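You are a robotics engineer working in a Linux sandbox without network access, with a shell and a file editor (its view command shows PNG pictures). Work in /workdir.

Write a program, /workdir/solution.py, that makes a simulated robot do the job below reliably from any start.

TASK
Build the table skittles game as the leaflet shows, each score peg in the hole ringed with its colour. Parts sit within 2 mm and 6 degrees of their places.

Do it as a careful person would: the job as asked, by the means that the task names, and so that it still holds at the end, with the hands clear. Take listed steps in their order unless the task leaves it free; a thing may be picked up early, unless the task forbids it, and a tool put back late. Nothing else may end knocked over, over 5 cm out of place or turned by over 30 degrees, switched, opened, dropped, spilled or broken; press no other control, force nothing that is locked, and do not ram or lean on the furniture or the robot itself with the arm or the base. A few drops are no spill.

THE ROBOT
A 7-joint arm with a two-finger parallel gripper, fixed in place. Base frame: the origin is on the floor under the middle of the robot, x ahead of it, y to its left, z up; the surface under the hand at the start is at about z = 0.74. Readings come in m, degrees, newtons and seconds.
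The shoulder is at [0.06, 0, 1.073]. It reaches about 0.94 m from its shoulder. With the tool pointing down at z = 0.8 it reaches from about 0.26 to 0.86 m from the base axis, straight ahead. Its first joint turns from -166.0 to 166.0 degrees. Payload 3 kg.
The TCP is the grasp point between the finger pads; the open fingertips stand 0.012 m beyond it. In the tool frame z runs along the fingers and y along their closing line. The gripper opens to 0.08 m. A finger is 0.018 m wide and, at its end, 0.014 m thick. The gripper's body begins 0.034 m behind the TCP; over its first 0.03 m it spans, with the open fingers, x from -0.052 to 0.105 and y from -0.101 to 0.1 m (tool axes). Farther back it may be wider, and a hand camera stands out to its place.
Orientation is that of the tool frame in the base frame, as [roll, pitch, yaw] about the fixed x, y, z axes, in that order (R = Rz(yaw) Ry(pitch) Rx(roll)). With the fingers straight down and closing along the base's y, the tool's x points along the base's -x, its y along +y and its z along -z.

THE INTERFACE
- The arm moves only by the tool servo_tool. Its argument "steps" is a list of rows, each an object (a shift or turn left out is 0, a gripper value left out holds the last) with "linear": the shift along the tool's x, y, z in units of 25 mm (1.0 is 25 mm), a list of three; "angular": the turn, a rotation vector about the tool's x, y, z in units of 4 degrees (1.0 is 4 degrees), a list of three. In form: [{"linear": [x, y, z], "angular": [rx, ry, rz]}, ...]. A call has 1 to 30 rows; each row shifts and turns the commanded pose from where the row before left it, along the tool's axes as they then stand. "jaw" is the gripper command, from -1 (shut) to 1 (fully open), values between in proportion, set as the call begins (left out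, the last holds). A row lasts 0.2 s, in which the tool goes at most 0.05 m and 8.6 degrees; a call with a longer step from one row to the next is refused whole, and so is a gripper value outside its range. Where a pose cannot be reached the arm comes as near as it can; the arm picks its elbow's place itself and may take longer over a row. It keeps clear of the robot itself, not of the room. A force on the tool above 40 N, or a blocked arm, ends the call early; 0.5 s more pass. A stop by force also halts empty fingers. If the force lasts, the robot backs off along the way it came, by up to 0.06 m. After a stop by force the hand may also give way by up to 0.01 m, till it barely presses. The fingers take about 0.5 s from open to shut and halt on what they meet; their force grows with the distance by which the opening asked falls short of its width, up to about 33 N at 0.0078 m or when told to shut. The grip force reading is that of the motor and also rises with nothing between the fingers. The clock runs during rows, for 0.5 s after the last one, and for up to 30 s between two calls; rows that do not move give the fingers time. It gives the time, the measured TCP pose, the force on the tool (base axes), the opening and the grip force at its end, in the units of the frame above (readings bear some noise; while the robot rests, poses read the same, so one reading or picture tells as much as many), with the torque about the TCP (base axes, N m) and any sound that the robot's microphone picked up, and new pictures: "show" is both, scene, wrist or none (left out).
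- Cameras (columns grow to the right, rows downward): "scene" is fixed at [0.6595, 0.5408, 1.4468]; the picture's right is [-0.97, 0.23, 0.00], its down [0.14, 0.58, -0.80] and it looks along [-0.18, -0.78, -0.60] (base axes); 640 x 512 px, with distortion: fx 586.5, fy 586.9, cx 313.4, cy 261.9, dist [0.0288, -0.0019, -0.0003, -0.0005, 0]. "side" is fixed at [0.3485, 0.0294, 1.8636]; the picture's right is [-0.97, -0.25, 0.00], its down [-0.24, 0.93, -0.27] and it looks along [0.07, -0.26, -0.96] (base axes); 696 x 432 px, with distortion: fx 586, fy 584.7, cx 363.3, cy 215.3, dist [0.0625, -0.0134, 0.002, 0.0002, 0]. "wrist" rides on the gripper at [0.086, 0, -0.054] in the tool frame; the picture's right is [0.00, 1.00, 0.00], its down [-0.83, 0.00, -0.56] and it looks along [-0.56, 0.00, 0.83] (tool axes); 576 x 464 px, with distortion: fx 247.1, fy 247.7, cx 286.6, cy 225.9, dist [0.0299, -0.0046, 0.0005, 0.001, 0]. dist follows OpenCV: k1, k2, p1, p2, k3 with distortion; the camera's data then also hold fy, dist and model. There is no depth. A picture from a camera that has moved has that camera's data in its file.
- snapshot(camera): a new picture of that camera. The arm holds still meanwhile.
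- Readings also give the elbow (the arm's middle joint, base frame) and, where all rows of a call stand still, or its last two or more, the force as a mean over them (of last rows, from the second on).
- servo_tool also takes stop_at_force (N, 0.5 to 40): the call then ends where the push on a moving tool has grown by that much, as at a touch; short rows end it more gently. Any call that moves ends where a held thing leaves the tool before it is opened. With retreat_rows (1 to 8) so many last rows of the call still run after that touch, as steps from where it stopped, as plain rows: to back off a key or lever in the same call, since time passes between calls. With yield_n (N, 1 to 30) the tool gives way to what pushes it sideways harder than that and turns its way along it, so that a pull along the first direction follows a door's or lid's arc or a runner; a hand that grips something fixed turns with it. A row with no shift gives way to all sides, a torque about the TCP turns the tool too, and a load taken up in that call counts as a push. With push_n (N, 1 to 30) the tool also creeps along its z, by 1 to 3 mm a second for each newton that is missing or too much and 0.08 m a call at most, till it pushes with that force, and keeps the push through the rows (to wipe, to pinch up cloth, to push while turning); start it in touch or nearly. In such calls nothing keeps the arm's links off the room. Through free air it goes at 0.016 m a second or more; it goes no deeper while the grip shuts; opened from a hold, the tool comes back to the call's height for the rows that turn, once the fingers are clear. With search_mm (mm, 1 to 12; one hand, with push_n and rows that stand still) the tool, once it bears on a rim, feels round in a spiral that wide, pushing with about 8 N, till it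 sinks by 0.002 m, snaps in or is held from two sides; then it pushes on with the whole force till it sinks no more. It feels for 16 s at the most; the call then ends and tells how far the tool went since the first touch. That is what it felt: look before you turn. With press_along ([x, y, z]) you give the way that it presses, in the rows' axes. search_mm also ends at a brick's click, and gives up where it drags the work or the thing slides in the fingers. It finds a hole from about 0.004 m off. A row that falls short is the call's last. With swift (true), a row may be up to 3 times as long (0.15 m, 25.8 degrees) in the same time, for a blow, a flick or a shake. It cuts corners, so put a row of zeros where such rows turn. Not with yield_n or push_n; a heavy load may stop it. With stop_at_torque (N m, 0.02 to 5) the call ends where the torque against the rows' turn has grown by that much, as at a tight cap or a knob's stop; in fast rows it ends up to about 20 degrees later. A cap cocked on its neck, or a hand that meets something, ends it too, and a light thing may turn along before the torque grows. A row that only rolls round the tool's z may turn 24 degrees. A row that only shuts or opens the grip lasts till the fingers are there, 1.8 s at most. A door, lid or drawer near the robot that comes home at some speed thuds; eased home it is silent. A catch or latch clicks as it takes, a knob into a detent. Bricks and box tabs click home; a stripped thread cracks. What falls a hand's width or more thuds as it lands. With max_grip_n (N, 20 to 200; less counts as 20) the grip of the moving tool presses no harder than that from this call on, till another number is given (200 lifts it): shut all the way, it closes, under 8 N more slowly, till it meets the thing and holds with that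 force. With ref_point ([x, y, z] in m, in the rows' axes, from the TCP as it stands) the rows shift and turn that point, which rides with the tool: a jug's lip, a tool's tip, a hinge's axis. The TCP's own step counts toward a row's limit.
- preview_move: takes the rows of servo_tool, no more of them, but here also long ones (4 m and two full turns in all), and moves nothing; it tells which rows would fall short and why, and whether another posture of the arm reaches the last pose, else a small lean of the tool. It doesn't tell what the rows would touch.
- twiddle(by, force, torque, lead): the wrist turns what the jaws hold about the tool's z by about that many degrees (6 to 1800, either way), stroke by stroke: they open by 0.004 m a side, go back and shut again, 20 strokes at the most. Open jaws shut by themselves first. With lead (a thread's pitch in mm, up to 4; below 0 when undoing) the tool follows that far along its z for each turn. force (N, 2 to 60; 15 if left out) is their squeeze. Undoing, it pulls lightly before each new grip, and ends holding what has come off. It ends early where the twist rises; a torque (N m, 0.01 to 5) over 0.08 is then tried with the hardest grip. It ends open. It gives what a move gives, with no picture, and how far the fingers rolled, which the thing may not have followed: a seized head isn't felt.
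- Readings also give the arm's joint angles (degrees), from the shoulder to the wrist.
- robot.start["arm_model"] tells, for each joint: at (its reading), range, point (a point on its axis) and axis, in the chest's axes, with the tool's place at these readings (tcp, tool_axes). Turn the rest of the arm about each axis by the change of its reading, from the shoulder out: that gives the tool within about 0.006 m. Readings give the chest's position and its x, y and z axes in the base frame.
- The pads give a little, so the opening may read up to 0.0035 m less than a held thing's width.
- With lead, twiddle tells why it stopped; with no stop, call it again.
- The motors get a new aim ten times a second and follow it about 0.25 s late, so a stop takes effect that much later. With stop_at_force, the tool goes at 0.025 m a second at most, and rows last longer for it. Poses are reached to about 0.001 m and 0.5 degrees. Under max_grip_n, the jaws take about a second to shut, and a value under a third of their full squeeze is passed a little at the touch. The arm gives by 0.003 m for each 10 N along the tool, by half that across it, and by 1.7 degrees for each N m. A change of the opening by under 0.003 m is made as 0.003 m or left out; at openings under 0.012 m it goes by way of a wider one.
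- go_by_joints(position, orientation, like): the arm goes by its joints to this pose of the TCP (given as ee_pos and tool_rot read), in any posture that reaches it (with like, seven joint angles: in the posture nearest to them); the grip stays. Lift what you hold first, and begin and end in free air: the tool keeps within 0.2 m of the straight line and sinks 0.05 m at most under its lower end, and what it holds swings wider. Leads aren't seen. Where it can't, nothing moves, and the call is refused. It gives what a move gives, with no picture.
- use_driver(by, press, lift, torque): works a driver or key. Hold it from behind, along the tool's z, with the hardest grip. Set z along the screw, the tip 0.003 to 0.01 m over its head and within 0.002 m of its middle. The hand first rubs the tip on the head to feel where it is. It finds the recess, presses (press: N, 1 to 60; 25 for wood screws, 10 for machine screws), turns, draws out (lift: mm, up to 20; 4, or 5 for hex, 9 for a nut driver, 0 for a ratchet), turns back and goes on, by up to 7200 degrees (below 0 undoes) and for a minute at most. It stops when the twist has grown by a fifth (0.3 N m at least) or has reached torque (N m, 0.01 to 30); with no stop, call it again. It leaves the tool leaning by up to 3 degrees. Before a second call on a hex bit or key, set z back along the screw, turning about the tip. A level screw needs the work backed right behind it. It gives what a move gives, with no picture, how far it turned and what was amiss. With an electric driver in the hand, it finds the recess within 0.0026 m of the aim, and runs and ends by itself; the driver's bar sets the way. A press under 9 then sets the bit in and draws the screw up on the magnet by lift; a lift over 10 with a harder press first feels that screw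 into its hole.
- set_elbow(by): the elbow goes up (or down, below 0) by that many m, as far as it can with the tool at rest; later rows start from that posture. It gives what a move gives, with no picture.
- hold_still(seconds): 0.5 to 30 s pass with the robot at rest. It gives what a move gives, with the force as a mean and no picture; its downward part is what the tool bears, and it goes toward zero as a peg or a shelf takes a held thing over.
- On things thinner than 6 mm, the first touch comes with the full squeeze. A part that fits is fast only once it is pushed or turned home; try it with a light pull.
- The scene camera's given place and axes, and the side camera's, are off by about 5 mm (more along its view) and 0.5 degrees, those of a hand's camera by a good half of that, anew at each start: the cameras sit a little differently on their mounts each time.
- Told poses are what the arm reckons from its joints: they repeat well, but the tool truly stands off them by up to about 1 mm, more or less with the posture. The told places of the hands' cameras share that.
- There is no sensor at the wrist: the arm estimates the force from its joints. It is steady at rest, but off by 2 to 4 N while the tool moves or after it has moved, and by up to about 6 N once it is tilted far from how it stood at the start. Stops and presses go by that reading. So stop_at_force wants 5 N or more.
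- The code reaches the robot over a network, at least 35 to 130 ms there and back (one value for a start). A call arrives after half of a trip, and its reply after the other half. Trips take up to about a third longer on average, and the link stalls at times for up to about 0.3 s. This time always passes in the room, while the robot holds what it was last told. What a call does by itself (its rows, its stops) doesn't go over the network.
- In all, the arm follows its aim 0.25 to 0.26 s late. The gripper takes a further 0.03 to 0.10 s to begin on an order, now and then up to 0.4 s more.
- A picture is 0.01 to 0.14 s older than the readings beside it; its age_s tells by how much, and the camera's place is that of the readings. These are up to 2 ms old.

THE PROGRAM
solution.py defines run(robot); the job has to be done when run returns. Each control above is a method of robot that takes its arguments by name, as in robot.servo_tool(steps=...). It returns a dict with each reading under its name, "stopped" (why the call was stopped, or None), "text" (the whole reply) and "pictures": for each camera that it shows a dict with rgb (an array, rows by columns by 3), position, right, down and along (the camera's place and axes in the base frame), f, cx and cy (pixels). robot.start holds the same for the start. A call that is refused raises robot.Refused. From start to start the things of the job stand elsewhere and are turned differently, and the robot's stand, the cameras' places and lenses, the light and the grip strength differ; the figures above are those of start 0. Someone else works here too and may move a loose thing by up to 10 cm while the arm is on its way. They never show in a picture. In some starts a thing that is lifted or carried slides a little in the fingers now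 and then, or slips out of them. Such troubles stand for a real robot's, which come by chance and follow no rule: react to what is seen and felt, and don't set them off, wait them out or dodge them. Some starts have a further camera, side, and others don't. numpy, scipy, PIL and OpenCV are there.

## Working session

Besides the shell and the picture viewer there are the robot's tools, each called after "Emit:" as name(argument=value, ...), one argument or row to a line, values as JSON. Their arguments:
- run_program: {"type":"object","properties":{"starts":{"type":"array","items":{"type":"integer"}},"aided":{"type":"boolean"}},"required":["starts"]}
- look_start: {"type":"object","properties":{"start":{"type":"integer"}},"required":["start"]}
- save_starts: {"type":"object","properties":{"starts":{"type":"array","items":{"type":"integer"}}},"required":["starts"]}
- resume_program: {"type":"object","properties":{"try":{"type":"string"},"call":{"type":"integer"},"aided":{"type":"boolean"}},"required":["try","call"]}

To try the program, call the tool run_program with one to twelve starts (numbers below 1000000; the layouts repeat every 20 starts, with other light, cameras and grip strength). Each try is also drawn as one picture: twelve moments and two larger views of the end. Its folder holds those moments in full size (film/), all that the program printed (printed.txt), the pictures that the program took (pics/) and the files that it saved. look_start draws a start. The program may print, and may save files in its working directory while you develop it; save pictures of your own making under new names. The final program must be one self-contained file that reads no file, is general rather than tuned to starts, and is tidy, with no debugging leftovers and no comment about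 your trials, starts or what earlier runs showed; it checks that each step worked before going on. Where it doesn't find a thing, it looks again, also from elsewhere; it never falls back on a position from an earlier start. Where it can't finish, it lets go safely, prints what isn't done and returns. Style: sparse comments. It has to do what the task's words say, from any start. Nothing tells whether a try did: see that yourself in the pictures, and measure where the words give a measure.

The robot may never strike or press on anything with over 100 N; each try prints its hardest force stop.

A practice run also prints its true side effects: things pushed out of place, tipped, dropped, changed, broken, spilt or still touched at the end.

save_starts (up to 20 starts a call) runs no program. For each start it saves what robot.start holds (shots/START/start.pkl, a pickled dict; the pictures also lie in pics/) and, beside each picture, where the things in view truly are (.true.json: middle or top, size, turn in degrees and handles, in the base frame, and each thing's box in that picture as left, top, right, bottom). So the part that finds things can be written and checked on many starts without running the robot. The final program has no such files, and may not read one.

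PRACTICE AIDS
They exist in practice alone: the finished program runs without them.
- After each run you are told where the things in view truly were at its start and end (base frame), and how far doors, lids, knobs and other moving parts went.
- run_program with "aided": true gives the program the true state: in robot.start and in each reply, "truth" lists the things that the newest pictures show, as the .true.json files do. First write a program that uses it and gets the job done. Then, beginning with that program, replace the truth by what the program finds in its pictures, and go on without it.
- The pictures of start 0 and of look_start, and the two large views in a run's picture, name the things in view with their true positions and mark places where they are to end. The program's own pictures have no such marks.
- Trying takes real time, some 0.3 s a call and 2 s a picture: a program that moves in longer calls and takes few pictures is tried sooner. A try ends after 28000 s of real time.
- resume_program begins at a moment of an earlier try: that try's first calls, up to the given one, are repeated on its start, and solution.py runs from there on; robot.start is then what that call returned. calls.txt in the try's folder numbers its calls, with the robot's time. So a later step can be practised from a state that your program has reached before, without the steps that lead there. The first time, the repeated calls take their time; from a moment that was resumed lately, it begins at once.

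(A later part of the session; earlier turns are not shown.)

```bash
cd /workdir; python3 -c "
import pickle,numpy as np
from scipy.spatial.transform import Rotation as Ro
for s in range(20):
    d=pickle.load(open(f'shots/{s}/start.pkl','rb'))
    R=Ro.from_euler('xyz',d['tool_rot'],degrees=True).as_matrix()
    p=d['pictures']['wrist']
    print(s,(R.T@(p['position']-d['ee_pos'])).round(4),(R.T@p['along']).round(3),(R.T@p['right']).round(3),p['f'],p['fy'],p['cx'],p['cy'],p['dist'],d['width'])
"
```

```text
0 [ 0.0858  0.0007 -0.0547] [-0.563  0.001  0.827] [-0.001  1.    -0.001] 247.1 247.7 286.6 225.9 [ 0.0299 -0.0046  0.0005  0.001   0.    ] 0.0801
1 [ 0.0857  0.0002 -0.0551] [-0.562  0.     0.827] [-0.001  1.    -0.001] 247.1 247.7 286.6 225.9 [ 0.0299 -0.0046  0.0005  0.001   0.    ] 0.08
2 [ 0.0866 -0.0003 -0.055 ] [-0.56   0.     0.828] [-0.001  1.    -0.001] 247.1 247.7 286.6 225.9 [ 0.0299 -0.0046  0.0005  0.001   0.    ] 0.08
3 [ 0.0863 -0.0008 -0.0549] [-0.561 -0.001  0.828] [-0.001  1.     0.   ] 247.1 247.7 286.6 225.9 [ 0.0299 -0.0046  0.0005  0.001   0.    ] 0.0801
4 [ 0.0867  0.0001 -0.0544] [-0.562  0.001  0.827] [-0.     1.    -0.001] 247.1 247.7 286.6 225.9 [ 0.0299 -0.0046  0.0005  0.001   0.    ] 0.08
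5 [ 0.0852 -0.0002 -0.0547] [-0.563  0.     0.826] [0.001 1.    0.   ] 247.1 247.7 286.6 225.9 [ 0.0299 -0.0046  0.0005  0.001   0.    ] 0.08
6 [ 0.0855 -0.0003 -0.0545] [-0.562 -0.001  0.827] [0.    1.    0.001] 247.1 247.7 286.6 225.9 [ 0.0299 -0.0046  0.0005  0.001   0.    ] 0.0799
7 [ 0.0866 -0.0007 -0.0549] [-0.562 -0.     0.827] [0.001 1.    0.001] 247.1 247.7 286.6 225.9 [ 0.0299 -0.0046  0.0005  0.001   0.    ] 0.0801
8 [ 0.0856  0.0001 -0.0548] [-0.561  0.     0.828] [ 0.  1. -0.] 247.1 247.7 286.6 225.9 [ 0.0299 -0.0046  0.0005  0.001   0.    ] 0.0799
9 [ 0.0861 -0.0003 -0.0547] [-0.561 -0.     0.828] [-0.001  1.    -0.   ] 247.1 247.7 286.6 225.9 [ 0.0299 -0.0046  0.0005  0.001   0.    ] 0.08
10 [ 0.0868  0.0005 -0.0548] [-0.562 -0.     0.827] [-0.  1.  0.] 247.1 247.7 286.6 225.9 [ 0.0299 -0.0046  0.0005  0.001   0.    ] 0.0799
11 [ 0.0867  0.0006 -0.0548] [-0.561 -0.002  0.828] [0.    1.    0.003] 247.1 247.7 286.6 225.9 [ 0.0299 -0.0046  0.0005  0.001   0.    ] 0.08
12 [ 0.0853  0.0003 -0.0552] [-0.563 -0.002  0.826] [-0.002  1.     0.001] 247.1 247.7 286.6 225.9 [ 0.0299 -0.0046  0.0005  0.001   0.    ] 0.08
13 [ 0.0865 -0.0005 -0.0546] [-0.564  0.     0.826] [0. 1. 0.] 247.1 247.7 286.6 225.9 [ 0.0299 -0.0046  0.0005  0.001   0.    ] 0.0802
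14 [ 0.0865  0.0006 -0.0549] [-0.563 -0.     0.827] [0.    1.    0.001] 247.1 247.7 286.6 225.9 [ 0.0299 -0.0046  0.0005  0.001   0.    ] 0.08
15 [ 0.0865 -0.0006 -0.0546] [-0.562  0.     0.827] [0.001 1.    0.   ] 247.1 247.7 286.6 225.9 [ 0.0299 -0.0046  0.0005  0.001   0.    ] 0.08
16 [ 0.0861  0.0007 -0.0548] [-0.562 -0.     0.827] [0. 1. 0.] 247.1 247.7 286.6 225.9 [ 0.0299 -0.0046  0.0005  0.001   0.    ] 0.0799
17 [ 0.0867 -0.0003 -0.0549] [-0.563  0.001  0.826] [-0.     1.    -0.001] 247.1 247.7 286.6 225.9 [ 0.0299 -0.0046  0.0005  0.001   0.    ] 0.0801
18 [ 0.0866  0.0006 -0.0551] [-0.562 -0.001  0.827] [0.    1.    0.001] 247.1 247.7 286.6 225.9 [ 0.0299 -0.0046  0.0005  0.001   0.    ] 0.0801
19 [ 0.0868 -0.0003 -0.0551] [-0.563 -0.002  0.826] [-0.001  1.     0.001] 247.1 247.7 286.6 225.9 [ 0.0299 -0.0046  0.0005  0.001   0.    ] 0.0799
```

Emit:
look_start(
  start=11,
)

```text
time: 0.0
ee_pos: [0.1635, 0.5325, 1.0916]
tool_rot: [179.9, 0.0, -180.0]
wrist_force: [0.0, 0.0, 0.0]
torque: [0.0, 0.0, 0.0]
width: 0.08
grasp_force: 0.0
joint angles: [78.8, -1.8, 0.2, 117.6, 0.0, 64.2, 79.0]
elbow: [0.074, 0.071, 1.391]
chest position: [-0.0, 0.0, 1.073]
chest axes: [[1.0, -0.0002, 0.0], [0.0002, 1.0, 0.0], [0.0, 0.0, 1.0]]
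pictures: runs/002_start11/pics/000_scene.png, runs/002_start11/pics/000_wrist.png, runs/002_start11/pics/000_side.png
```

View /workdir/runs/002_start11/pics/000_scene.png

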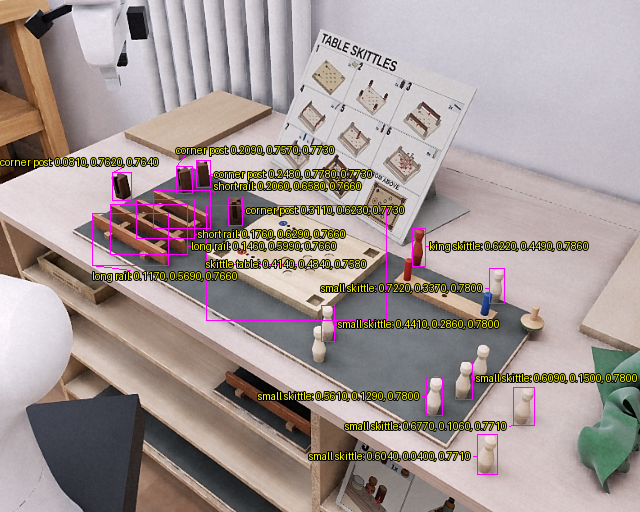

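```bash
mkdir -p /workdir/dev; cd /workdir; cat > dev/tri.py <<'E'
import numpy as np, cv2, pickle
def ray(p,uv):
    K=np.array([[p['f'],0,p['cx']],[0,p['fy'],p['cy']],[0,0,1]])
    n=cv2.undistortPoints(np.array([[uv]],float),K,np.array(p['dist'],float))[0,0]
    d=np.array(p['right'])*n[0]+np.array(p['down'])*n[1]+np.array(p['along'])
    return np.array(p['position']),d/np.linalg.norm(d)
def tri(obs):
    A=np.zeros((3,3));b=np.zeros(3)
    for p,uv in obs:
        o,d=ray(p,uv);M=np.eye(3)-np.outer(d,d);A+=M;b+=M@o
    return np.linalg.solve(A,b)
if __name__=='__main__':
    P=pickle.load(open('shots/0/start.pkl','rb'))['pictures']
    a=np.radians(-135);R=np.array([[np.cos(a),-np.sin(a),0],[np.sin(a),np.cos(a),0],[0,0,1]]);c=np.array([.414,-.272,.74])
    for n,u,v in [('TL',(99,151),(161,32)),('BL',(178,306),(229,167)),('BR',(322,215),(416,96))]:
        x=tri([(P['scene'],u),(P['side'],v)]);print(n,x,(R.T@(x-c)*1000).round())
    def onz(p,uv,z):
        o,d=ray(p,uv);return o+d*(z-o[2])/d[2]
    for n,u,z in [('mat',(110+136/3,797/3),.749),('mat',(110+1168/3,230/3),.749),('mat',(110+1424/3,580/3),.749),('mat',(110+356/3,1228/3),.749),('redpeg',(110+972/3,407/3),.79),('bluepeg',(110+1152/3,307/3),.79),('mid',(110+1053/3,382/3),.762),('top',(110+1125/3,420/3),.765)]:
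        print(n,(R.T@(onz(P['side'],u,z)-c)*1000).round())
E
python3 dev/tri.py
```

```text
TL [ 0.80436161 -0.41750672  1.00933289] [-173.  379.  269.]
BL [ 0.71361279 -0.29881665  0.74923164] [-193.  231.    9.]
BR [ 0.38450057 -0.54907679  0.74382071] [217. 175.   4.]
mat [-404.  121.    9.]
mat [389. 121.   9.]
mat [ 389. -178.    9.]
mat [-402. -183.    9.]
redpeg [186.  65.  50.]
bluepeg [328.  65.  50.]
mid [252.  61.  22.]
top [278.  13.  25.]
```

```bash
cd /workdir; cat > dev/exp0.py <<'E'
import numpy as np, pickle, cv2, time
from scipy.spatial.transform import Rotation as Ro
def unit(v): v=np.array(v,float); return v/np.linalg.norm(v)
class A:
    def __init__(s,robot):
        s.r=robot; s.last=robot.start; s.log=[]
        s.p=np.array(s.last['ee_pos']); s.R=Ro.from_euler('xyz',s.last['tool_rot'],degrees=True).as_matrix()
    def meas(s): return np.array(s.last['ee_pos']),Ro.from_euler('xyz',s.last['tool_rot'],degrees=True).as_matrix()
    def go(s,p,R,step=0.04,ang=8,**kw):
        p0,R0=s.meas()
        rv=Ro.from_matrix(R0.T@R).as_rotvec()
        n=int(max(1,np.ceil(np.linalg.norm(p-p0)/step),np.ceil(np.degrees(np.linalg.norm(rv))/ang)))
        rows=[]
        for i in range(n):
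            Ri=R0@Ro.from_rotvec(rv*i/n).as_matrix()
            rows.append({'linear':(Ri.T@(p-p0)/n/0.025).tolist(),'angular':(np.degrees(rv)/n/4).tolist()})
        for i in range(0,n,30):
            s.last=s.r.servo_tool(steps=rows[i:i+30],**kw)
        p1,R1=s.meas()
        print('go',n,((p1-p)*1000).round(1),np.degrees(Ro.from_matrix(R.T@R1).as_rotvec()).round(2),s.last['stopped'],s.last['joint angles'],s.last['wrist_force'],s.last['time'])
    def snap(s,name,cam='wrist'):
        r=s.r.snapshot(camera=cam)
        s.log.append((name,{k:v for k,v in s.last.items() if k!='pictures'},r['pictures'][cam]))
        return r
def run(robot):
    a=A(robot)
    y=np.radians(-135);B=np.array([[np.cos(y),-np.sin(y),0],[np.sin(y),np.cos(y),0],[0,0,1]]);c=np.array([.414,-.272,.74])
    CP=np.array([.086,0,-.054]);al=unit([-.562,0,.827]);CR=np.array([[0,1,0],np.cross(al,[0,1,0]),al]).T
    def look(target,along,dist,right):
        along=unit(along);right=np.array(right,float);right=unit(right-along*(right@along))
        Rc=B@np.array([right,np.cross(along,right),along]).T
        R=Rc@CR.T
        pc=c+B@(np.array(target)/1000-along*dist)
        return pc-R@CP,R
    BL=np.array([-193,231,9.]);BR=np.array([217,175,4.]);TL=np.array([-173,379,269.])
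    r=BR-BL;u=TL-BL;n=unit(np.cross(r,u))
    p,R=look(BL+r/2+u*.5,-n,.27,-r)
    a.go(np.array([.35,-.25,1.05]),R)
    a.go(p,R);x=a.snap('leaf');print(x['text'],x.keys())
    for j in (.75,.48,.2):
        for i in (.18,.5,.82):
            p,R=look(BL+r*i+u*j,-n,.14,-r);a.go(p,R);a.snap('leaf')
    a.go(np.array([.41,-.27,1.0]),R)
    d34=[0,.562,-.827]
    for t,al2,d in [((0,0,27),(0,0.2,-1),.24),((0,0,27),d34,.2),((-70,0,27),(0,0.3,-1),.15),((70,0,27),(0,0.3,-1),.15),((-226,71,40),d34,.17),((-385,-20,40),d34,.17),((-270,-80,30),d34,.22),((200,-90,40),d34,.19),((265,30,30),d34,.17),((430,0,30),d34,.19)]:
        p,R=look(t,al2,d,(-1,0,0));a.go(p,R);a.snap('obj')
    pickle.dump(a.log,open('log.pkl','wb'))
E
cp dev/exp0.py solution.py
```

```text
(no output)
```

Emit:
run_program(
  starts=[0],
)

```text
start 0: the program ran to its end; ended at 41 s after 42 calls; force stops 0; side effects: none; picture: runs/003_start0/film.png
truly, at the start (base frame, m): skittle table middle [0.414, -0.272, 0.758], turned -135.0 degrees; corner post middle [0.79, -0.016, 0.764], turned 18.0 degrees; corner post middle [0.672, 0.014, 0.773], turned 140.0 degrees; corner post middle [0.624, -0.162, 0.773], turned 133.0 degrees; corner post middle [0.617, -0.235, 0.773], turned 82.0 degrees; long rail middle [0.499, 0.025, 0.766], turned -135.0 degrees; short rail middle [0.686, -0.044, 0.763], turned 46.0 degrees; long rail middle [0.528, -0.005, 0.766], turned -135.0 degrees; short rail middle [0.588, -0.064, 0.766], turned -135.0 degrees; small skittle middle [0.156, -0.322, 0.78], turned -163.0 degrees; small skittle middle [0.257, -0.404, 0.78], turned 66.0 degrees; small skittle middle [0.12, -0.591, 0.771], turned 107.0 degrees; small skittle middle [0.011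, -0.493, 0.771], turned 180.0 degrees; king skittle middle [0.207, -0.311, 0.786], turned 67.0 degrees; small skittle middle [0.175, -0.633, 0.771], turned -109.0 degrees; small skittle middle [0.187, -0.38, 0.78], turned 30.0 degrees
truly, at the end (base frame, m): skittle table middle [0.414, -0.272, 0.758], turned -135.0 degrees; corner post middle [0.79, -0.016, 0.764], turned 18.0 degrees; corner post middle [0.672, 0.014, 0.773], turned 140.0 degrees; corner post middle [0.624, -0.162, 0.773], turned 133.0 degrees; corner post middle [0.617, -0.235, 0.773], turned 82.0 degrees; long rail middle [0.499, 0.025, 0.766], turned -135.0 degrees; short rail middle [0.686, -0.044, 0.763], turned 46.0 degrees; long rail middle [0.528, -0.005, 0.766], turned -135.0 degrees; short rail middle [0.588, -0.064, 0.766], turned -135.0 degrees; small skittle middle [0.156, -0.322, 0.78], turned -163.0 degrees; small skittle middle [0.257, -0.404, 0.78], turned 66.0 degrees; small skittle middle [0.12, -0.591, 0.771], turned 107.0 degrees; small skittle middle [0.011, -0.493, 0.771], turned 180.0 degrees; king skittle middle [0.207, -0.311, 0.786], turned 67.0 degrees; small skittle middle [0.175, -0.633, 0.771], turned -109.0 degrees; small skittle middle [0.187, -0.38, 0.78], turned 30.0 degrees
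8  0.26] None [-64.0, -44.1, 29.9, 166.7, 28.5, 30.1, -5.6] [0.0, -0.1, 0.1] 2.2
go 6 [ 1.6 -0.4  0.2] [-0.08  0.43 -0.1 ] None [-98.1, 8.8, 57.2, 132.0, -32.8, 20.6, 38.5] [-0.4, -0.4, 1.4] 4.1
taken dict_keys(['stopped', 'text', 'taken', 'pictures'])
go 5 [-0.7  1.   1.1] [-0.02 -0.17 -0.19] None [-64.2, 40.4, 41.6, 87.7, -50.6, 43.3, 50.0] [-0.1, 0.5, 1.9] 5.8
go 4 [0.4 0.7 0.2] [-0.22 -0.37 -0.2 ] None [-80.2, 34.9, 43.9, 98.8, -46.7, 35.1, 39.8] [-0.3, 0.7, 1.8] 7.4
go 4 [ 0.4 -0.   0.5] [ 0.16 -0.08 -0.01] None [-94.4, 34.1, 46.4, 102.3, -41.9, 31.8, 26.1] [1.2, 0.0, 0.4] 8.9
go 7 [-0.1 -1.1 -0.6] [0.54 0.02 0.35] None [-63.1, 39.5, 36.9, 97.9, -57.0, 34.7, 59.7] [-0.2, -0.2, 1.0] 11.1
go 4 [ 0.9  1.1 -0.5] [-0.42  0.13 -0.19] None [-78.9, 34.5, 38.8, 108.3, -54.3, 25.9, 48.7] [0.1, 0.8, -0.1] 12.6
go 4 [ 0.2 -1.2  0.1] [-0.25  0.02  0.17] None [-94.2, 34.2, 41.4, 111.8, -50.0, 21.6, 33.9] [0.3, 0.6, 0.7] 14.2
go 7 [-0.6 -1.4 -1.5] [ 0.45 -0.28  0.16] None [-59.8, 40.7, 30.8, 105.1, -68.2, 27.0, 72.9] [-1.1, 0.2, 0.0] 16.3
go 4 [ 1.2  0.7 -0.2] [-0.11  0.23 -0.37] None [-73.4, 35.9, 29.7, 114.1, -67.6, 17.6, 62.8] [0.6, 0.2, 0.6] 17.9
go 4 [-0.4  0.4 -0.4] [-0.04  0.22 -0.01] None [-88.0, 35.3, 30.4, 117.7, -63.7, 11.8, 47.4] [0.5, 0.2, 0.9] 19.5
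go 8 [-0.7  0.  -0.7] [-0.26 -0.18  0.34] None [-72.5, -24.6, 42.3, 160.3, 27.8, 15.1, -1.5] [-1.2, -0.6, 0.5] 22.3
go 7 [-0.1 -0.6 -0.2] [0.26 0.11 0.09] None [-86.5, 15.1, 49.0, 127.2, -8.9, 66.2, 14.0] [-1.6, -0.4, 1.3] 24.4
go 3 [ 0.1  0.1 -0.3] [ 0.  -0.   0.2] None [-88.9, 0.1, 51.8, 152.7, -0.3, 27.2, 8.3] [0.2, -0.3, 1.7] 25.7
go 3 [ 0.4 -0.1  0.4] [ 0.4  0.  -0. ] None [-75.5, 28.5, 44.3, 127.2, -20.6, 51.4, 28.7] [-0.2, -0.1, 1.1] 27.2
go 4 [-0.1  0.2 -1.3] [-0.45 -0.4  -0.48] None [-88.5, 24.6, 41.1, 130.7, -21.3, 50.1, 13.5] [0.6, -0.4, 0.8] 28.7
go 8 [ 0.9 -1.8 -1.4] [0.4 0.5 0.1] None [-57.0, 30.7, 42.0, 119.0, -30.8, 42.2, 49.9] [-0.2, 0.0, 0.8] 31.1
go 5 [0.5 0.8 0.1] [0.1 0.  0.3] None [-38.0, 34.5, 42.1, 113.3, -32.9, 44.6, 68.6] [-0.4, -0.3, 1.3] 32.9
go 4 [-0.1 -0.6 -0.8] [-0.3 -0.3 -0.3] None [-62.0, 5.9, 61.1, 144.9, -9.8, 32.1, 51.9] [0.2, -0.1, 1.1] 34.6
go 12 [-1.3  1.4  0.6] [-0.2  0.  -0.1] None [-84.1, -10.3, 17.4, 163.5, 7.3, 26.6, -28.6] [0.4, -0.2, 0.7] 37.7
go 4 [-0.2 -0.7  0.9] [0.3 0.3 0.1] None [-88.2, 15.4, 18.2, 135.7, -10.3, 30.1, -16.5] [-0.9, 0.2, 0.8] 39.3
go 5 [-0.3 -0.3  0.2] [-0.2 -0.3 -0.1] None [-100.6, 20.0, 14.0, 124.7, -7.5, 35.9, -36.5] [-0.5, 0.3, 0.0] 41.0
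```

```bash
cd /workdir; ls -R runs/003_start0 | head -80; head -5 runs/003_start0/calls.txt; python3 -c "
import pickle,cv2,numpy as np
L=pickle.load(open('runs/003_start0/log.pkl','rb'))
im=[cv2.resize(np.rot90(l[2]['rgb'],2)[120:400,100:476],None,fx=1.75,fy=1.75,interpolation=cv2.INTER_CUBIC) for l in L[1:10]]
m=np.vstack([np.hstack(im[i*3:i*3+3]) for i in range(3)])
cv2.imwrite('v/a.png',m[...,::-1])
"
```

```text
runs/003_start0:
calls.txt
film
film.png
log.pkl
pics
printed.txt
solution.py

runs/003_start0/film:
00_0s.png
01_6s.png
02_6s.png
03_11s.png
04_16s.png
05_22s.png
06_22s.png
07_29s.png
08_35s.png
09_41s.png
10_41s.png
11_41s.png

runs/003_start0/pics:
000_scene.json
000_scene.png
000_side.json
000_side.png
000_wrist.json
000_wrist.png
003_wrist.json
003_wrist.png
006_wrist.json
006_wrist.png
008_wrist.json
008_wrist.png
010_wrist.json
010_wrist.png
013_wrist.json
013_wrist.png
015_wrist.json
015_wrist.png
017_wrist.json
017_wrist.png
020_wrist.json
020_wrist.png
022_wrist.json
022_wrist.png
024_wrist.json
024_wrist.png
028_wrist.json
028_wrist.png
030_wrist.json
030_wrist.png
032_wrist.json
032_wrist.png
035_wrist.json
035_wrist.png
037_wrist.json
037_wrist.png
039_wrist.json
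039_wrist.png
042_wrist.json
042_wrist.png
044_wrist.json
044_wrist.png
046_wrist.json
046_wrist.png
049_wrist.json
049_wrist.png
1 2.2 s servo_tool
2 4.1 s servo_tool
3 4.2 s snapshot
4 5.8 s servo_tool
5 6.0 s snapshot
```

View /workdir/v/a.png

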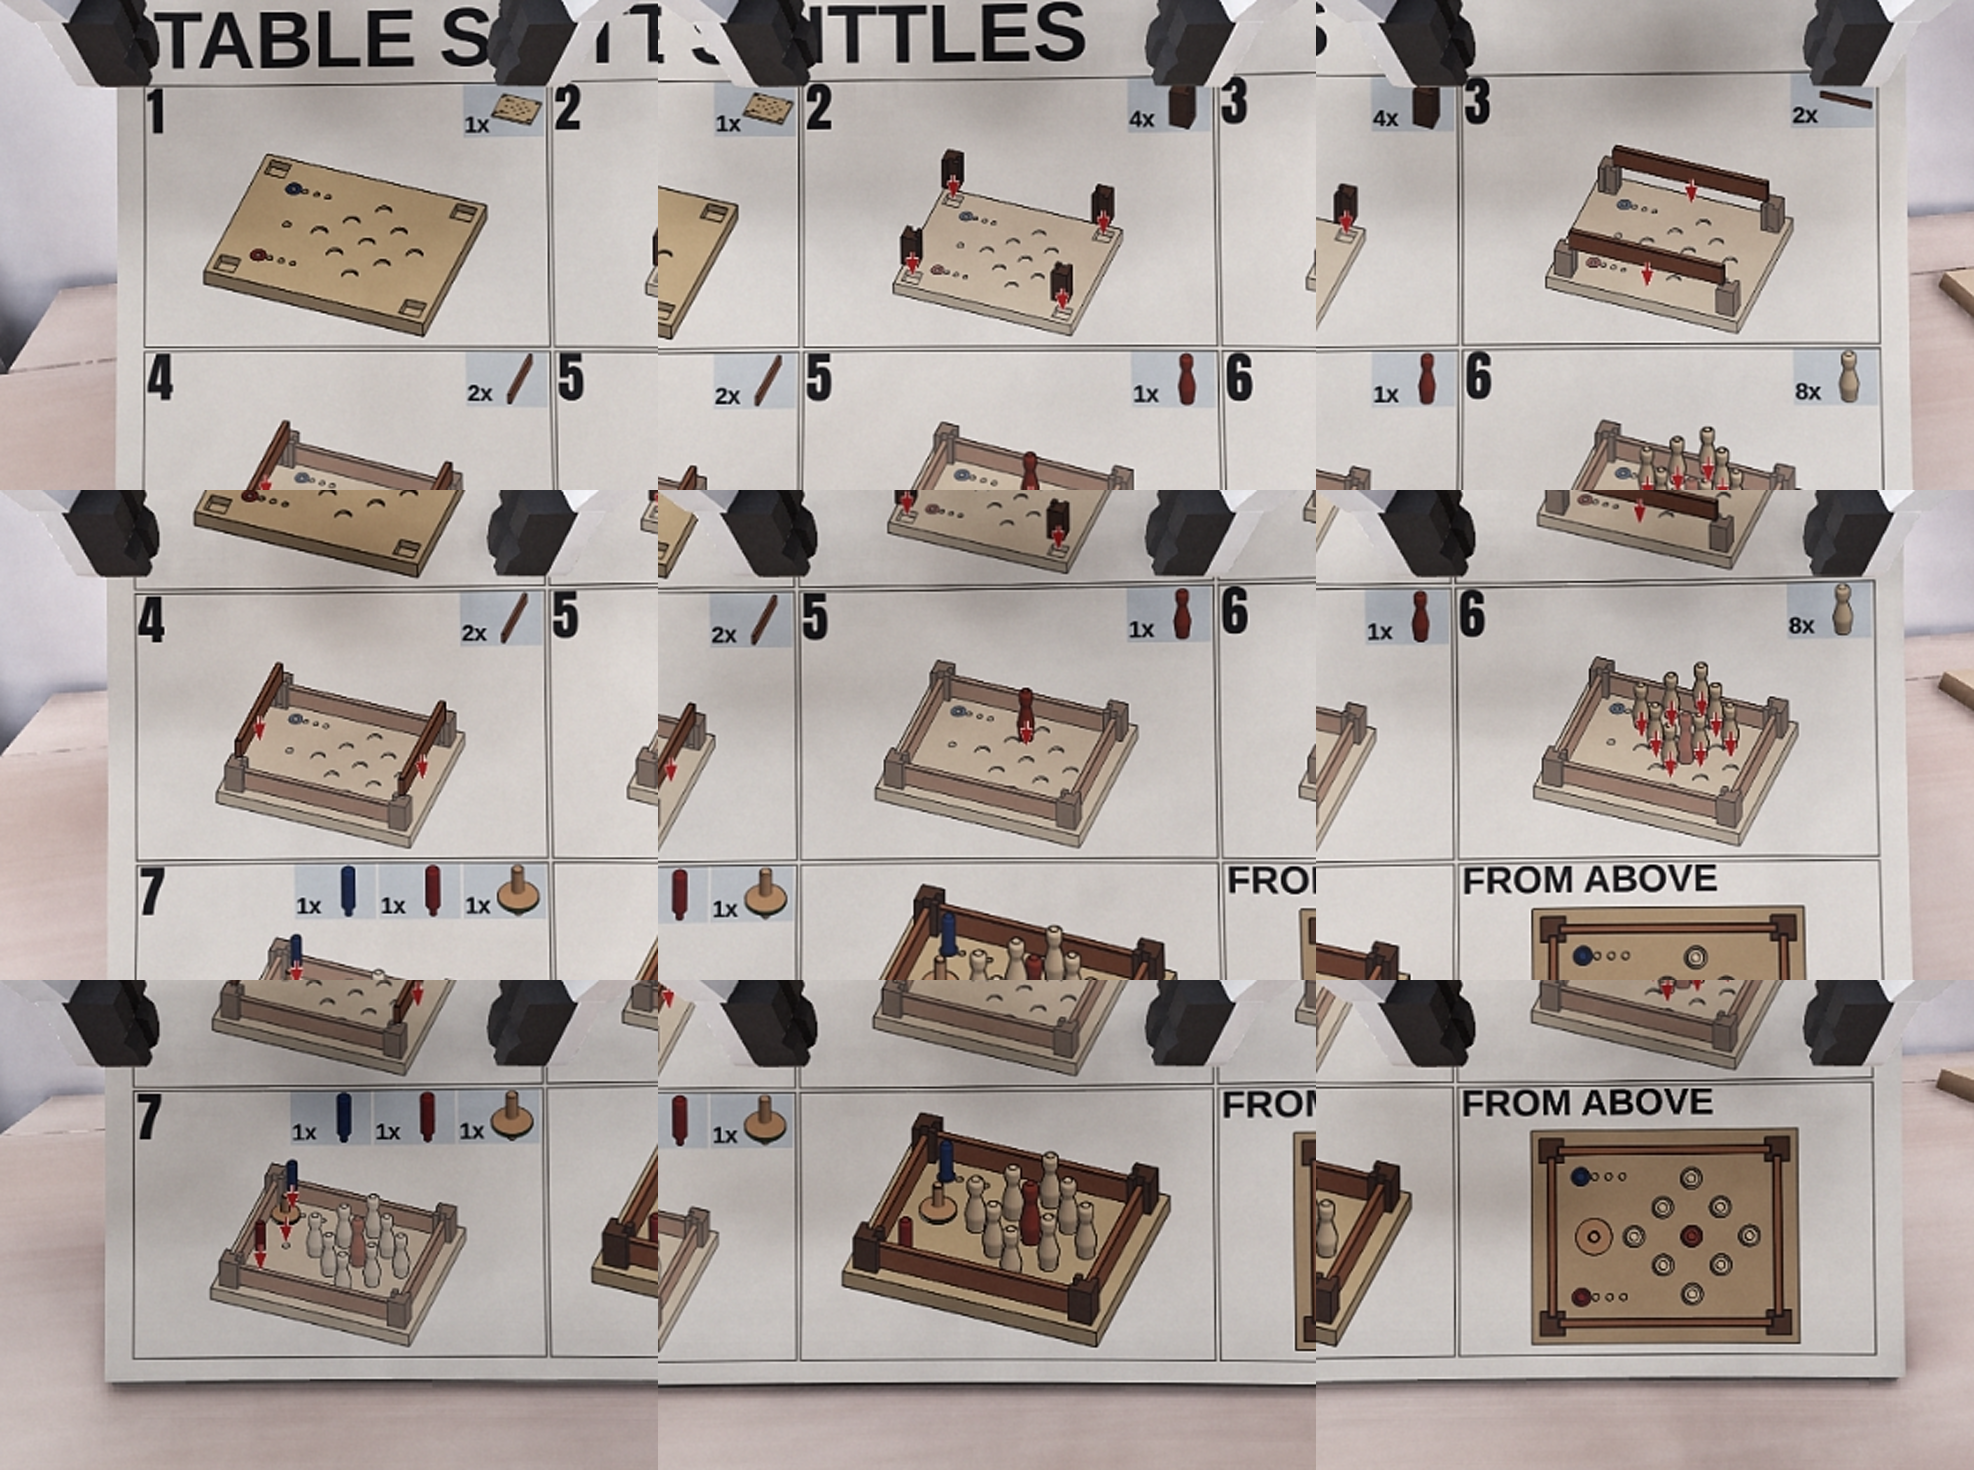

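```bash
cd /workdir; python3 -c "
import pickle,cv2,numpy as np
L=pickle.load(open('runs/003_start0/log.pkl','rb'))
f=lambda l:cv2.resize(l[2]['rgb'][60:380,60:516],None,fx=2.1,fy=2.1,interpolation=cv2.INTER_CUBIC)
im=[f(L[i]) for i in (10,12,14,15)]
cv2.imwrite('v/a.png',np.vstack([np.hstack(im[:2]),np.hstack(im[2:])])[...,::-1])
im=[f(L[i]) for i in (16,17,18,19)]
cv2.imwrite('v/b.png',np.vstack([np.hstack(im[:2]),np.hstack(im[2:])])[...,::-1])
"
```

```text
(no output)
```

View /workdir/v/a.png

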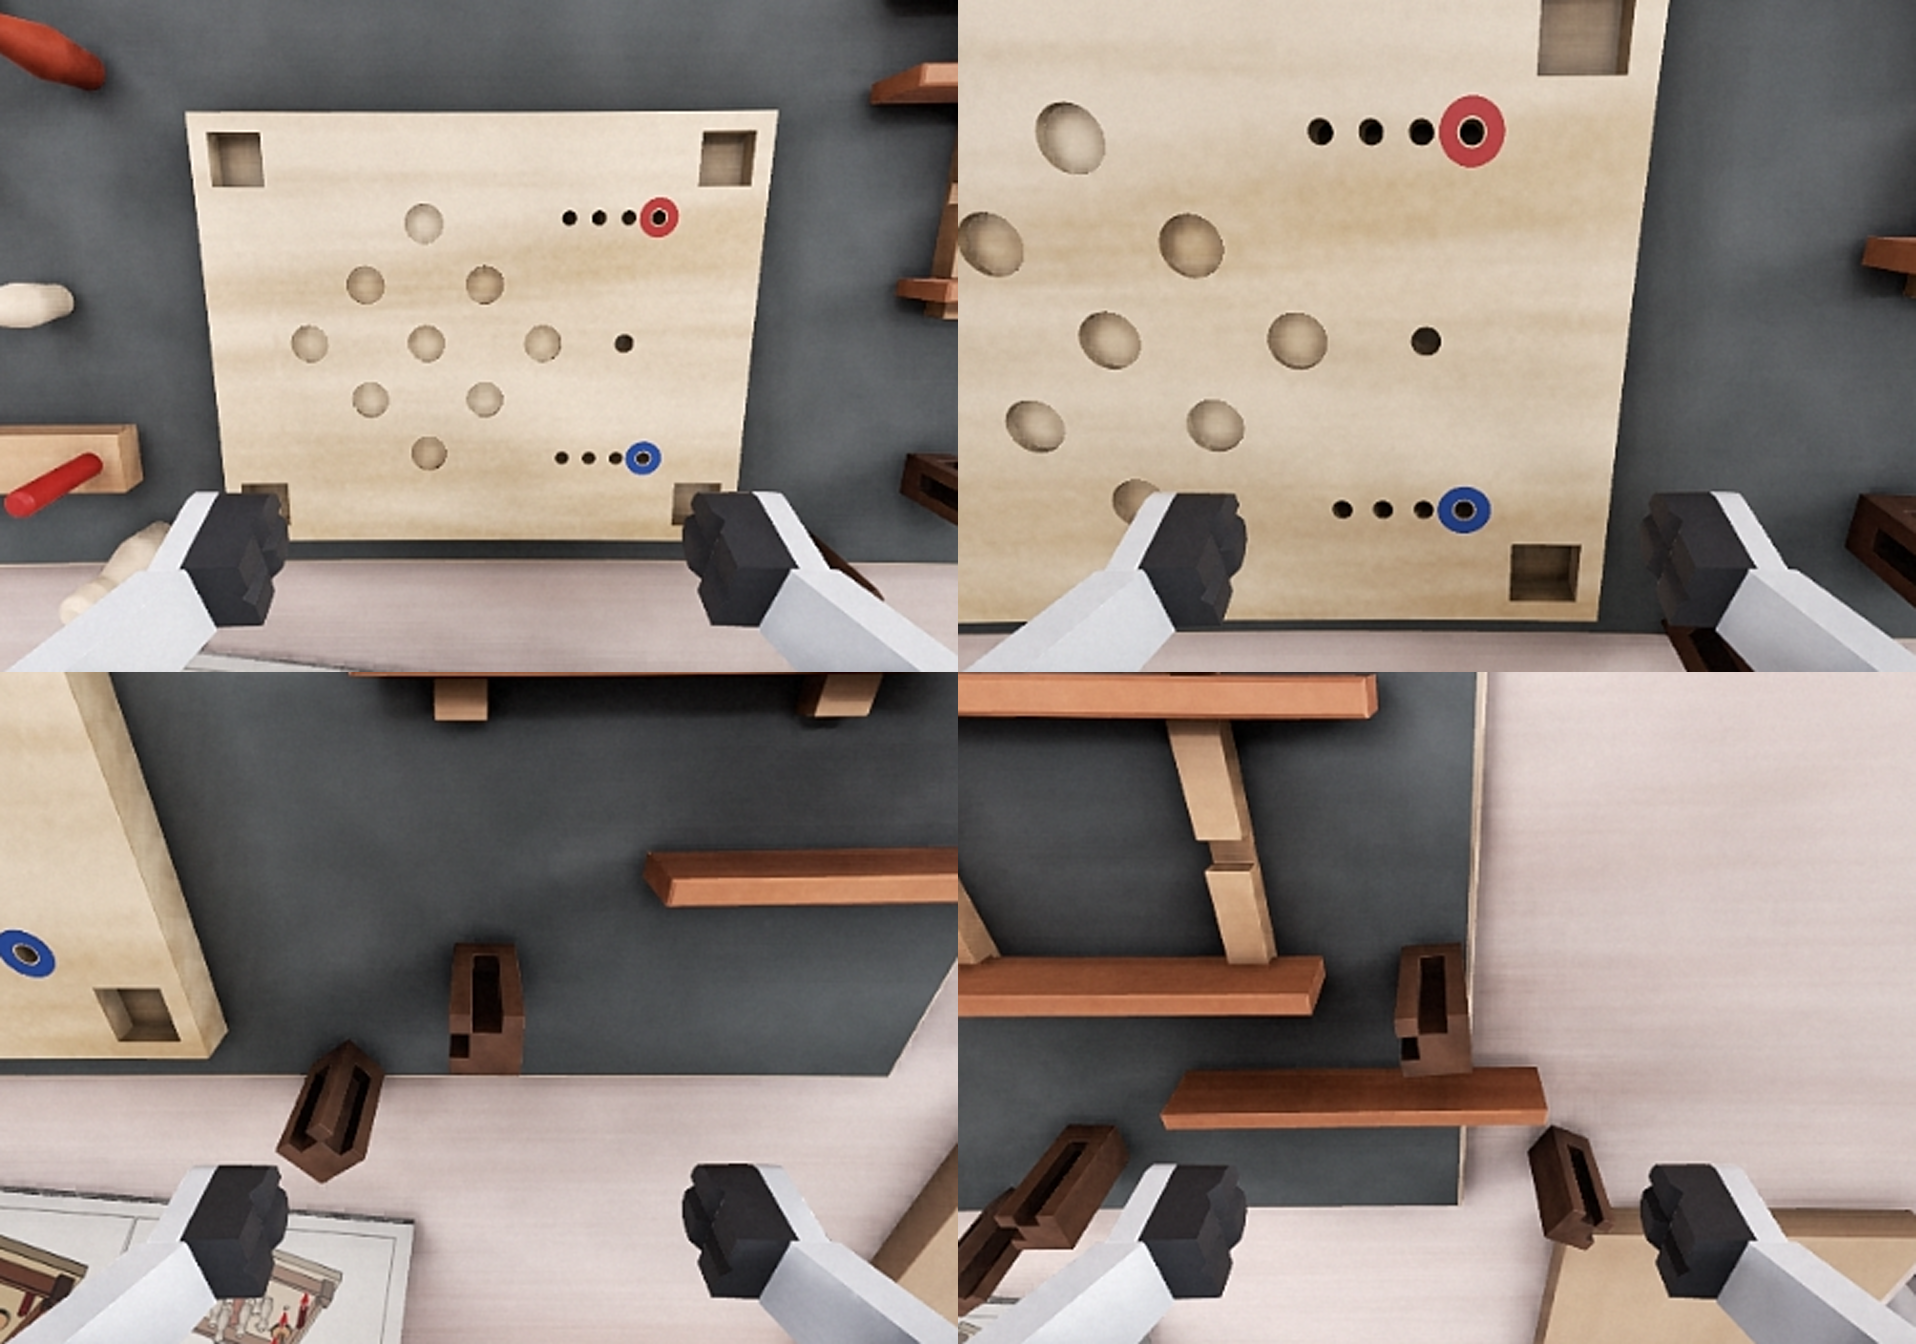

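View /workdir/v/b.png

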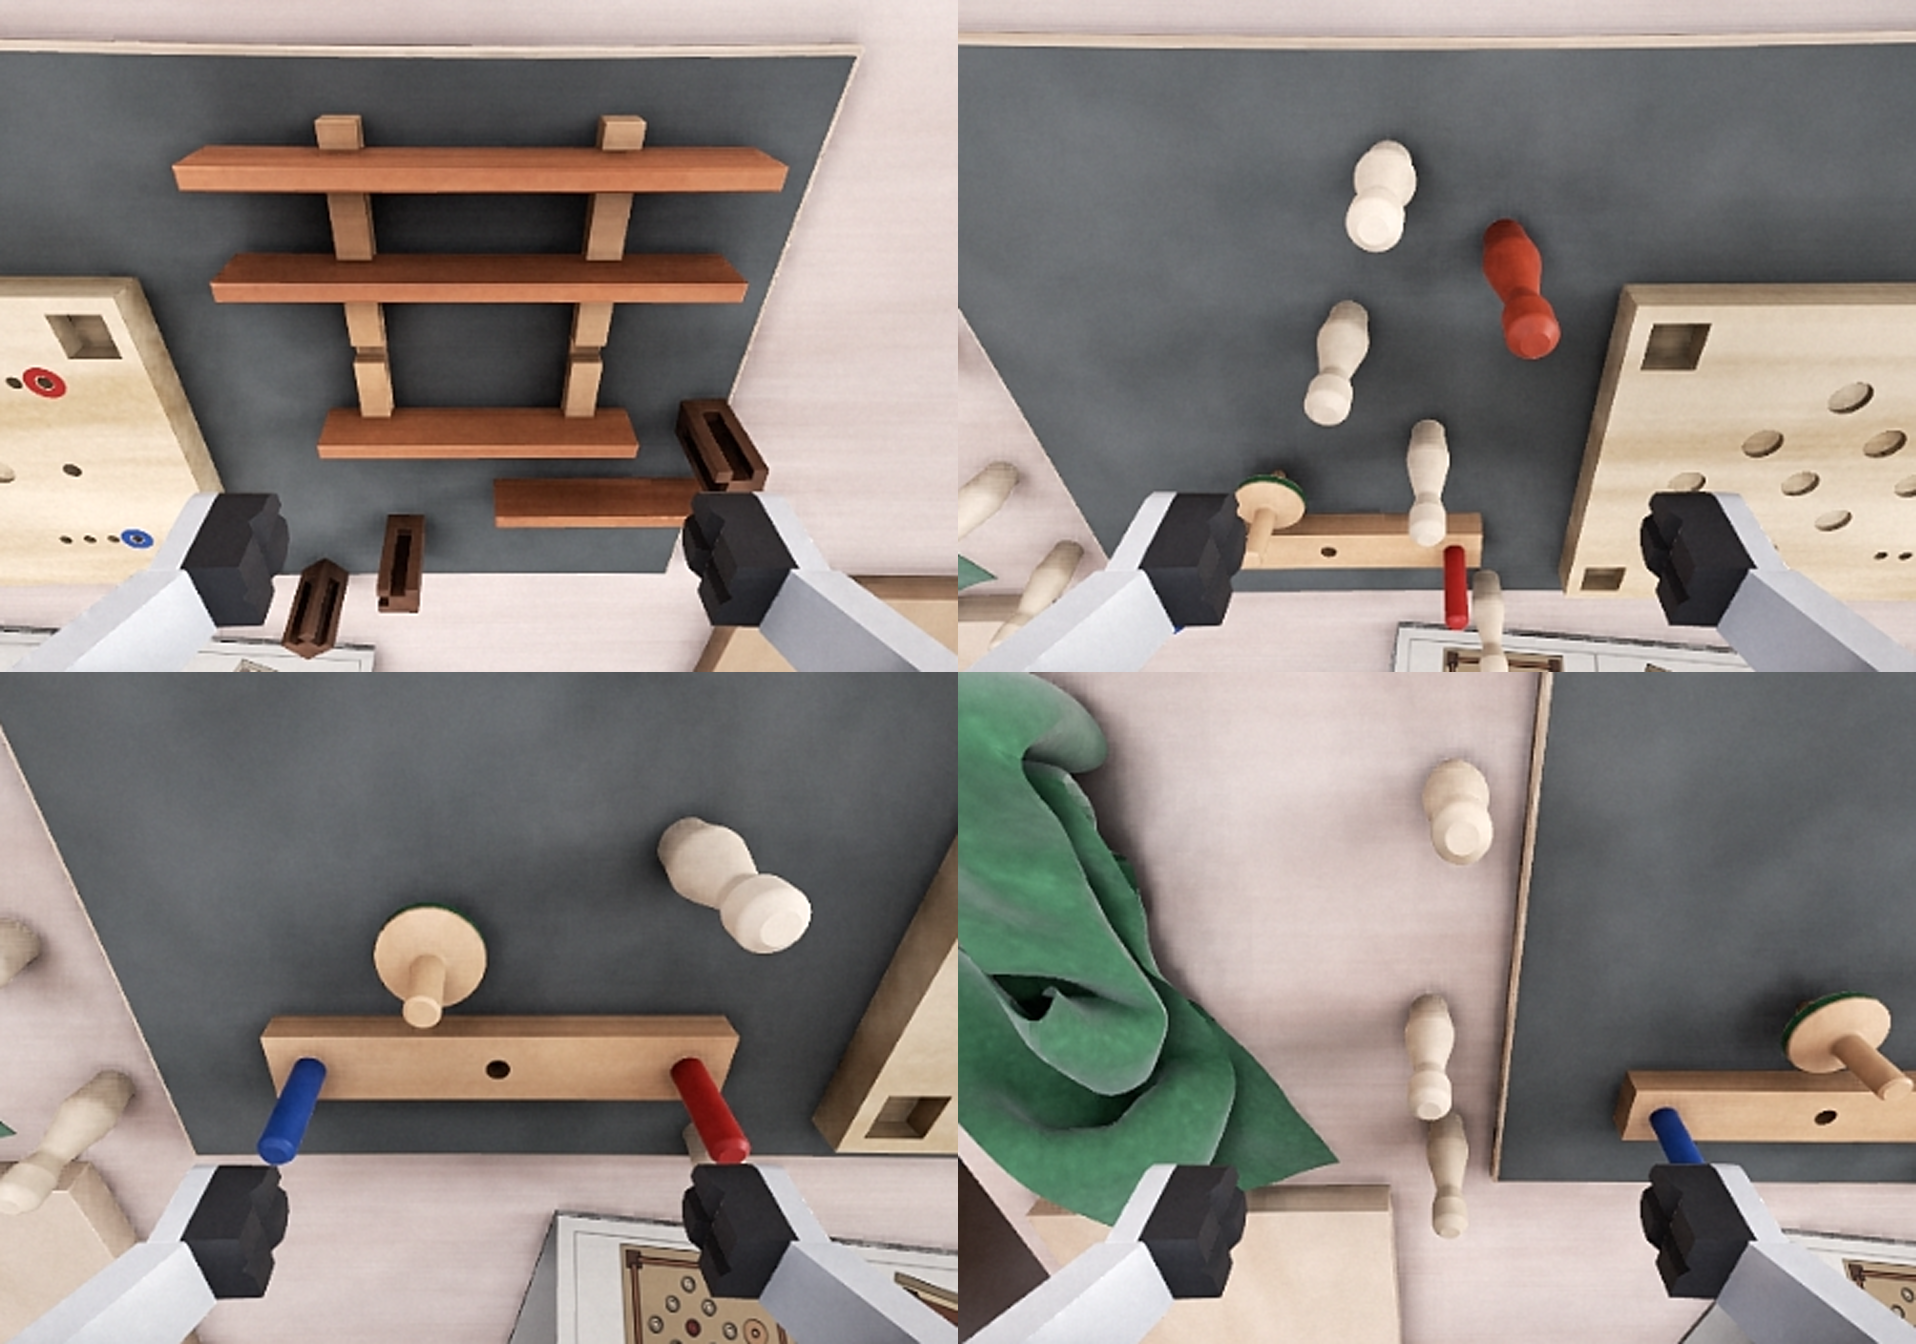

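```bash
cd /workdir; cat > dev/m1.py <<'E'
import pickle,cv2,numpy as np
from scipy.spatial.transform import Rotation as Ro
from scipy.optimize import least_squares
L=pickle.load(open('runs/003_start0/log.pkl','rb'))
y=np.radians(-135);B=np.array([[np.cos(y),-np.sin(y),0],[np.sin(y),np.cos(y),0],[0,0,1]]);c=np.array([.414,-.272,.74])
def proj(p,X):
    Rc=np.array([p['right'],p['down'],p['along']]);q=(X-p['position'])@Rc.T
    x=q[...,0]/q[...,2];y=q[...,1]/q[...,2];r=x*x+y*y;k1,k2,p1,p2,k3=p['dist']
    g=1+r*(k1+r*k2)
    return np.stack([p['f']*(x*g+2*p1*x*y+p2*(r+2*x*x))+p['cx'],p['fy']*(y*g+p1*(r+2*y*y)+2*p2*x*y)+p['cy']],-1)
s=6
gx,gy=np.meshgrid(np.arange(-135,135,1/s),np.arange(110,-110,-1/s))
X=c+np.stack([gx,gy,gx*0+27],-1)@B.T/1000
p=L[10][2];uv=proj(p,X).astype(np.float32)
im=cv2.remap(p['rgb'],uv[...,0],uv[...,1],cv2.INTER_CUBIC)
for x in range(-130,131,10): cv2.line(im,((x+135)*s,0),((x+135)*s,15),(0,255,0));cv2.putText(im,str(x),((x+135)*s-10,30),0,.4,(0,255,0))
for x in range(-100,101,10): cv2.line(im,(0,(110-x)*s),(15,(110-x)*s),(0,255,0));cv2.putText(im,str(x),(18,(110-x)*s+4),0,.4,(0,255,0))
cv2.imwrite('v/a.png',im[...,::-1])
for l in L[9:]:
    R=Ro.from_euler('xyz',l[1]['tool_rot'],degrees=True).as_matrix();p=l[2]
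    print((R.T@(p['position']-l[1]['ee_pos'])*1000).round(2),(R.T@p['along']).round(4),(R.T@p['right']).round(4),p['age_s'],p['position'],p['along'])
print(L[10][1])
a=L[1][2]['rgb'][280:380,120:220];b=L[1][2]['rgb'][280:380,370:470]
cv2.imwrite('v/b.png',cv2.resize(((np.hstack([a,b])/255.)**.55*255).astype(np.uint8),None,fx=7,fy=7,interpolation=cv2.INTER_CUBIC)[...,::-1])
E
python3 dev/m1.py
```

```text
[ 85.99  -0.38 -55.16] [-0.5616 -0.0027  0.8274] [-0.0023  1.      0.0016] 0.03 [ 0.3866 -0.4312  0.8677] [ 0.5264 -0.6863 -0.502 ]
[ 86.67   0.88 -54.69] [-0.5621  0.0029  0.8271] [ 8.e-04  1.e+00 -3.e-03] 0.042 [ 0.3814 -0.2383  1.0031] [ 0.1361 -0.1386 -0.981 ]
[ 86.48   0.76 -55.1 ] [-0.563   0.0013  0.8265] [ 5.0e-04  1.0e+00 -1.2e-03] 0.039 [ 0.335  -0.1913  0.9332] [ 0.3976 -0.3986 -0.8265]
[ 87.07   0.89 -54.65] [-0.562   0.002   0.8272] [ 0.001   1.     -0.0016] 0.036 [ 0.4337 -0.1906  0.912 ] [ 0.2004 -0.2058 -0.9579]
[ 86.7    0.1  -55.04] [-5.612e-01 -3.000e-04  8.277e-01] [-1.6e-03  1.0e+00 -8.0e-04] 0.034 [ 0.3325 -0.2909  0.9101] [ 0.2149 -0.1994 -0.9561]
[ 87.11   1.23 -54.95] [-0.5618  0.0038  0.8272] [ 0.0019  1.     -0.0034] 0.033 [ 0.5582 -0.0949  0.9209] [ 0.3901 -0.3942 -0.8321]
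[ 86.84   1.01 -54.9 ] [-0.5619  0.0033  0.8272] [ 0.0017  1.     -0.0028] 0.031 [0.6055 0.0844 0.9216] [ 0.3965 -0.3981 -0.8272]
[ 86.12   0.6  -55.05] [-5.619e-01  6.000e-04  8.273e-01] [ 2.e-04  1.e+00 -5.e-04] 0.045 [0.4604 0.0625 0.9518] [ 0.4059 -0.3948 -0.8243]
[ 86.27   1.19 -55.3 ] [-0.5625 -0.0015  0.8268] [-1.4000e-03  1.0001e+00  1.0000e-03] 0.036 [ 0.1325 -0.2721  0.939 ] [ 0.3994 -0.3961 -0.8268]
[ 86.34   0.2  -54.95] [-5.637e-01  4.000e-04  8.260e-01] [-5.e-04  1.e+00 -9.e-04] 0.033 [ 0.1805 -0.4132  0.9129] [ 0.392  -0.399  -0.8289]
[ 86.26   1.19 -54.85] [-5.620e-01 -6.000e-04  8.271e-01] [-1.1000e-03  1.0001e+00 -2.0000e-04] 0.031 [ 0.0343 -0.4999  0.9277] [ 0.4028 -0.3981 -0.8241]
{'stopped': None, 'text': "time: 24.4\nee_pos: [0.4218, -0.2805, 0.9189]\ntool_rot: [-179.7, -23.0, 134.9]\nwrist_force: [-1.6, -0.4, 1.3]\ntorque: [-0.09, -0.37, 0.07]\nwidth: 0.0801\ngrasp_force: 0.1\njoint angles: [-86.5, 15.1, 49.0, 127.2, -8.9, 66.2, 14.0]\nelbow: [0.1302, -0.1301, 1.3641]\njoints allow a turn about the tool's z of: [110.0, -260.0]\nchest position: [0.0002, -0.0002, 1.0731]\nchest axes: [[1.0, 0.0, 0.0], [0.0, 1.0, 0.0], [0.0, 0.0, 1.0]]", 'time': 24.4, 'ee_pos': [0.4218, -0.2805, 0.9189], 'tool_rot': [-179.7, -23.0, 134.9], 'wrist_force': [-1.6, -0.4, 1.3], 'torque': [-0.09, -0.37, 0.07], 'width': 0.0801, 'grasp_force': 0.1, 'joint angles': [-86.5, 15.1, 49.0, 127.2, -8.9, 66.2, 14.0], 'elbow': [0.1302, -0.1301, 1.3641], "joints allow a turn about the tool's z of": [110.0, -260.0], 'chest position': [0.0002, -0.0002, 1.0731], 'chest axes': [[1.0, 0.0, 0.0], [0.0, 1.0, 0.0], [0.0, 0.0, 1.0]]}
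```

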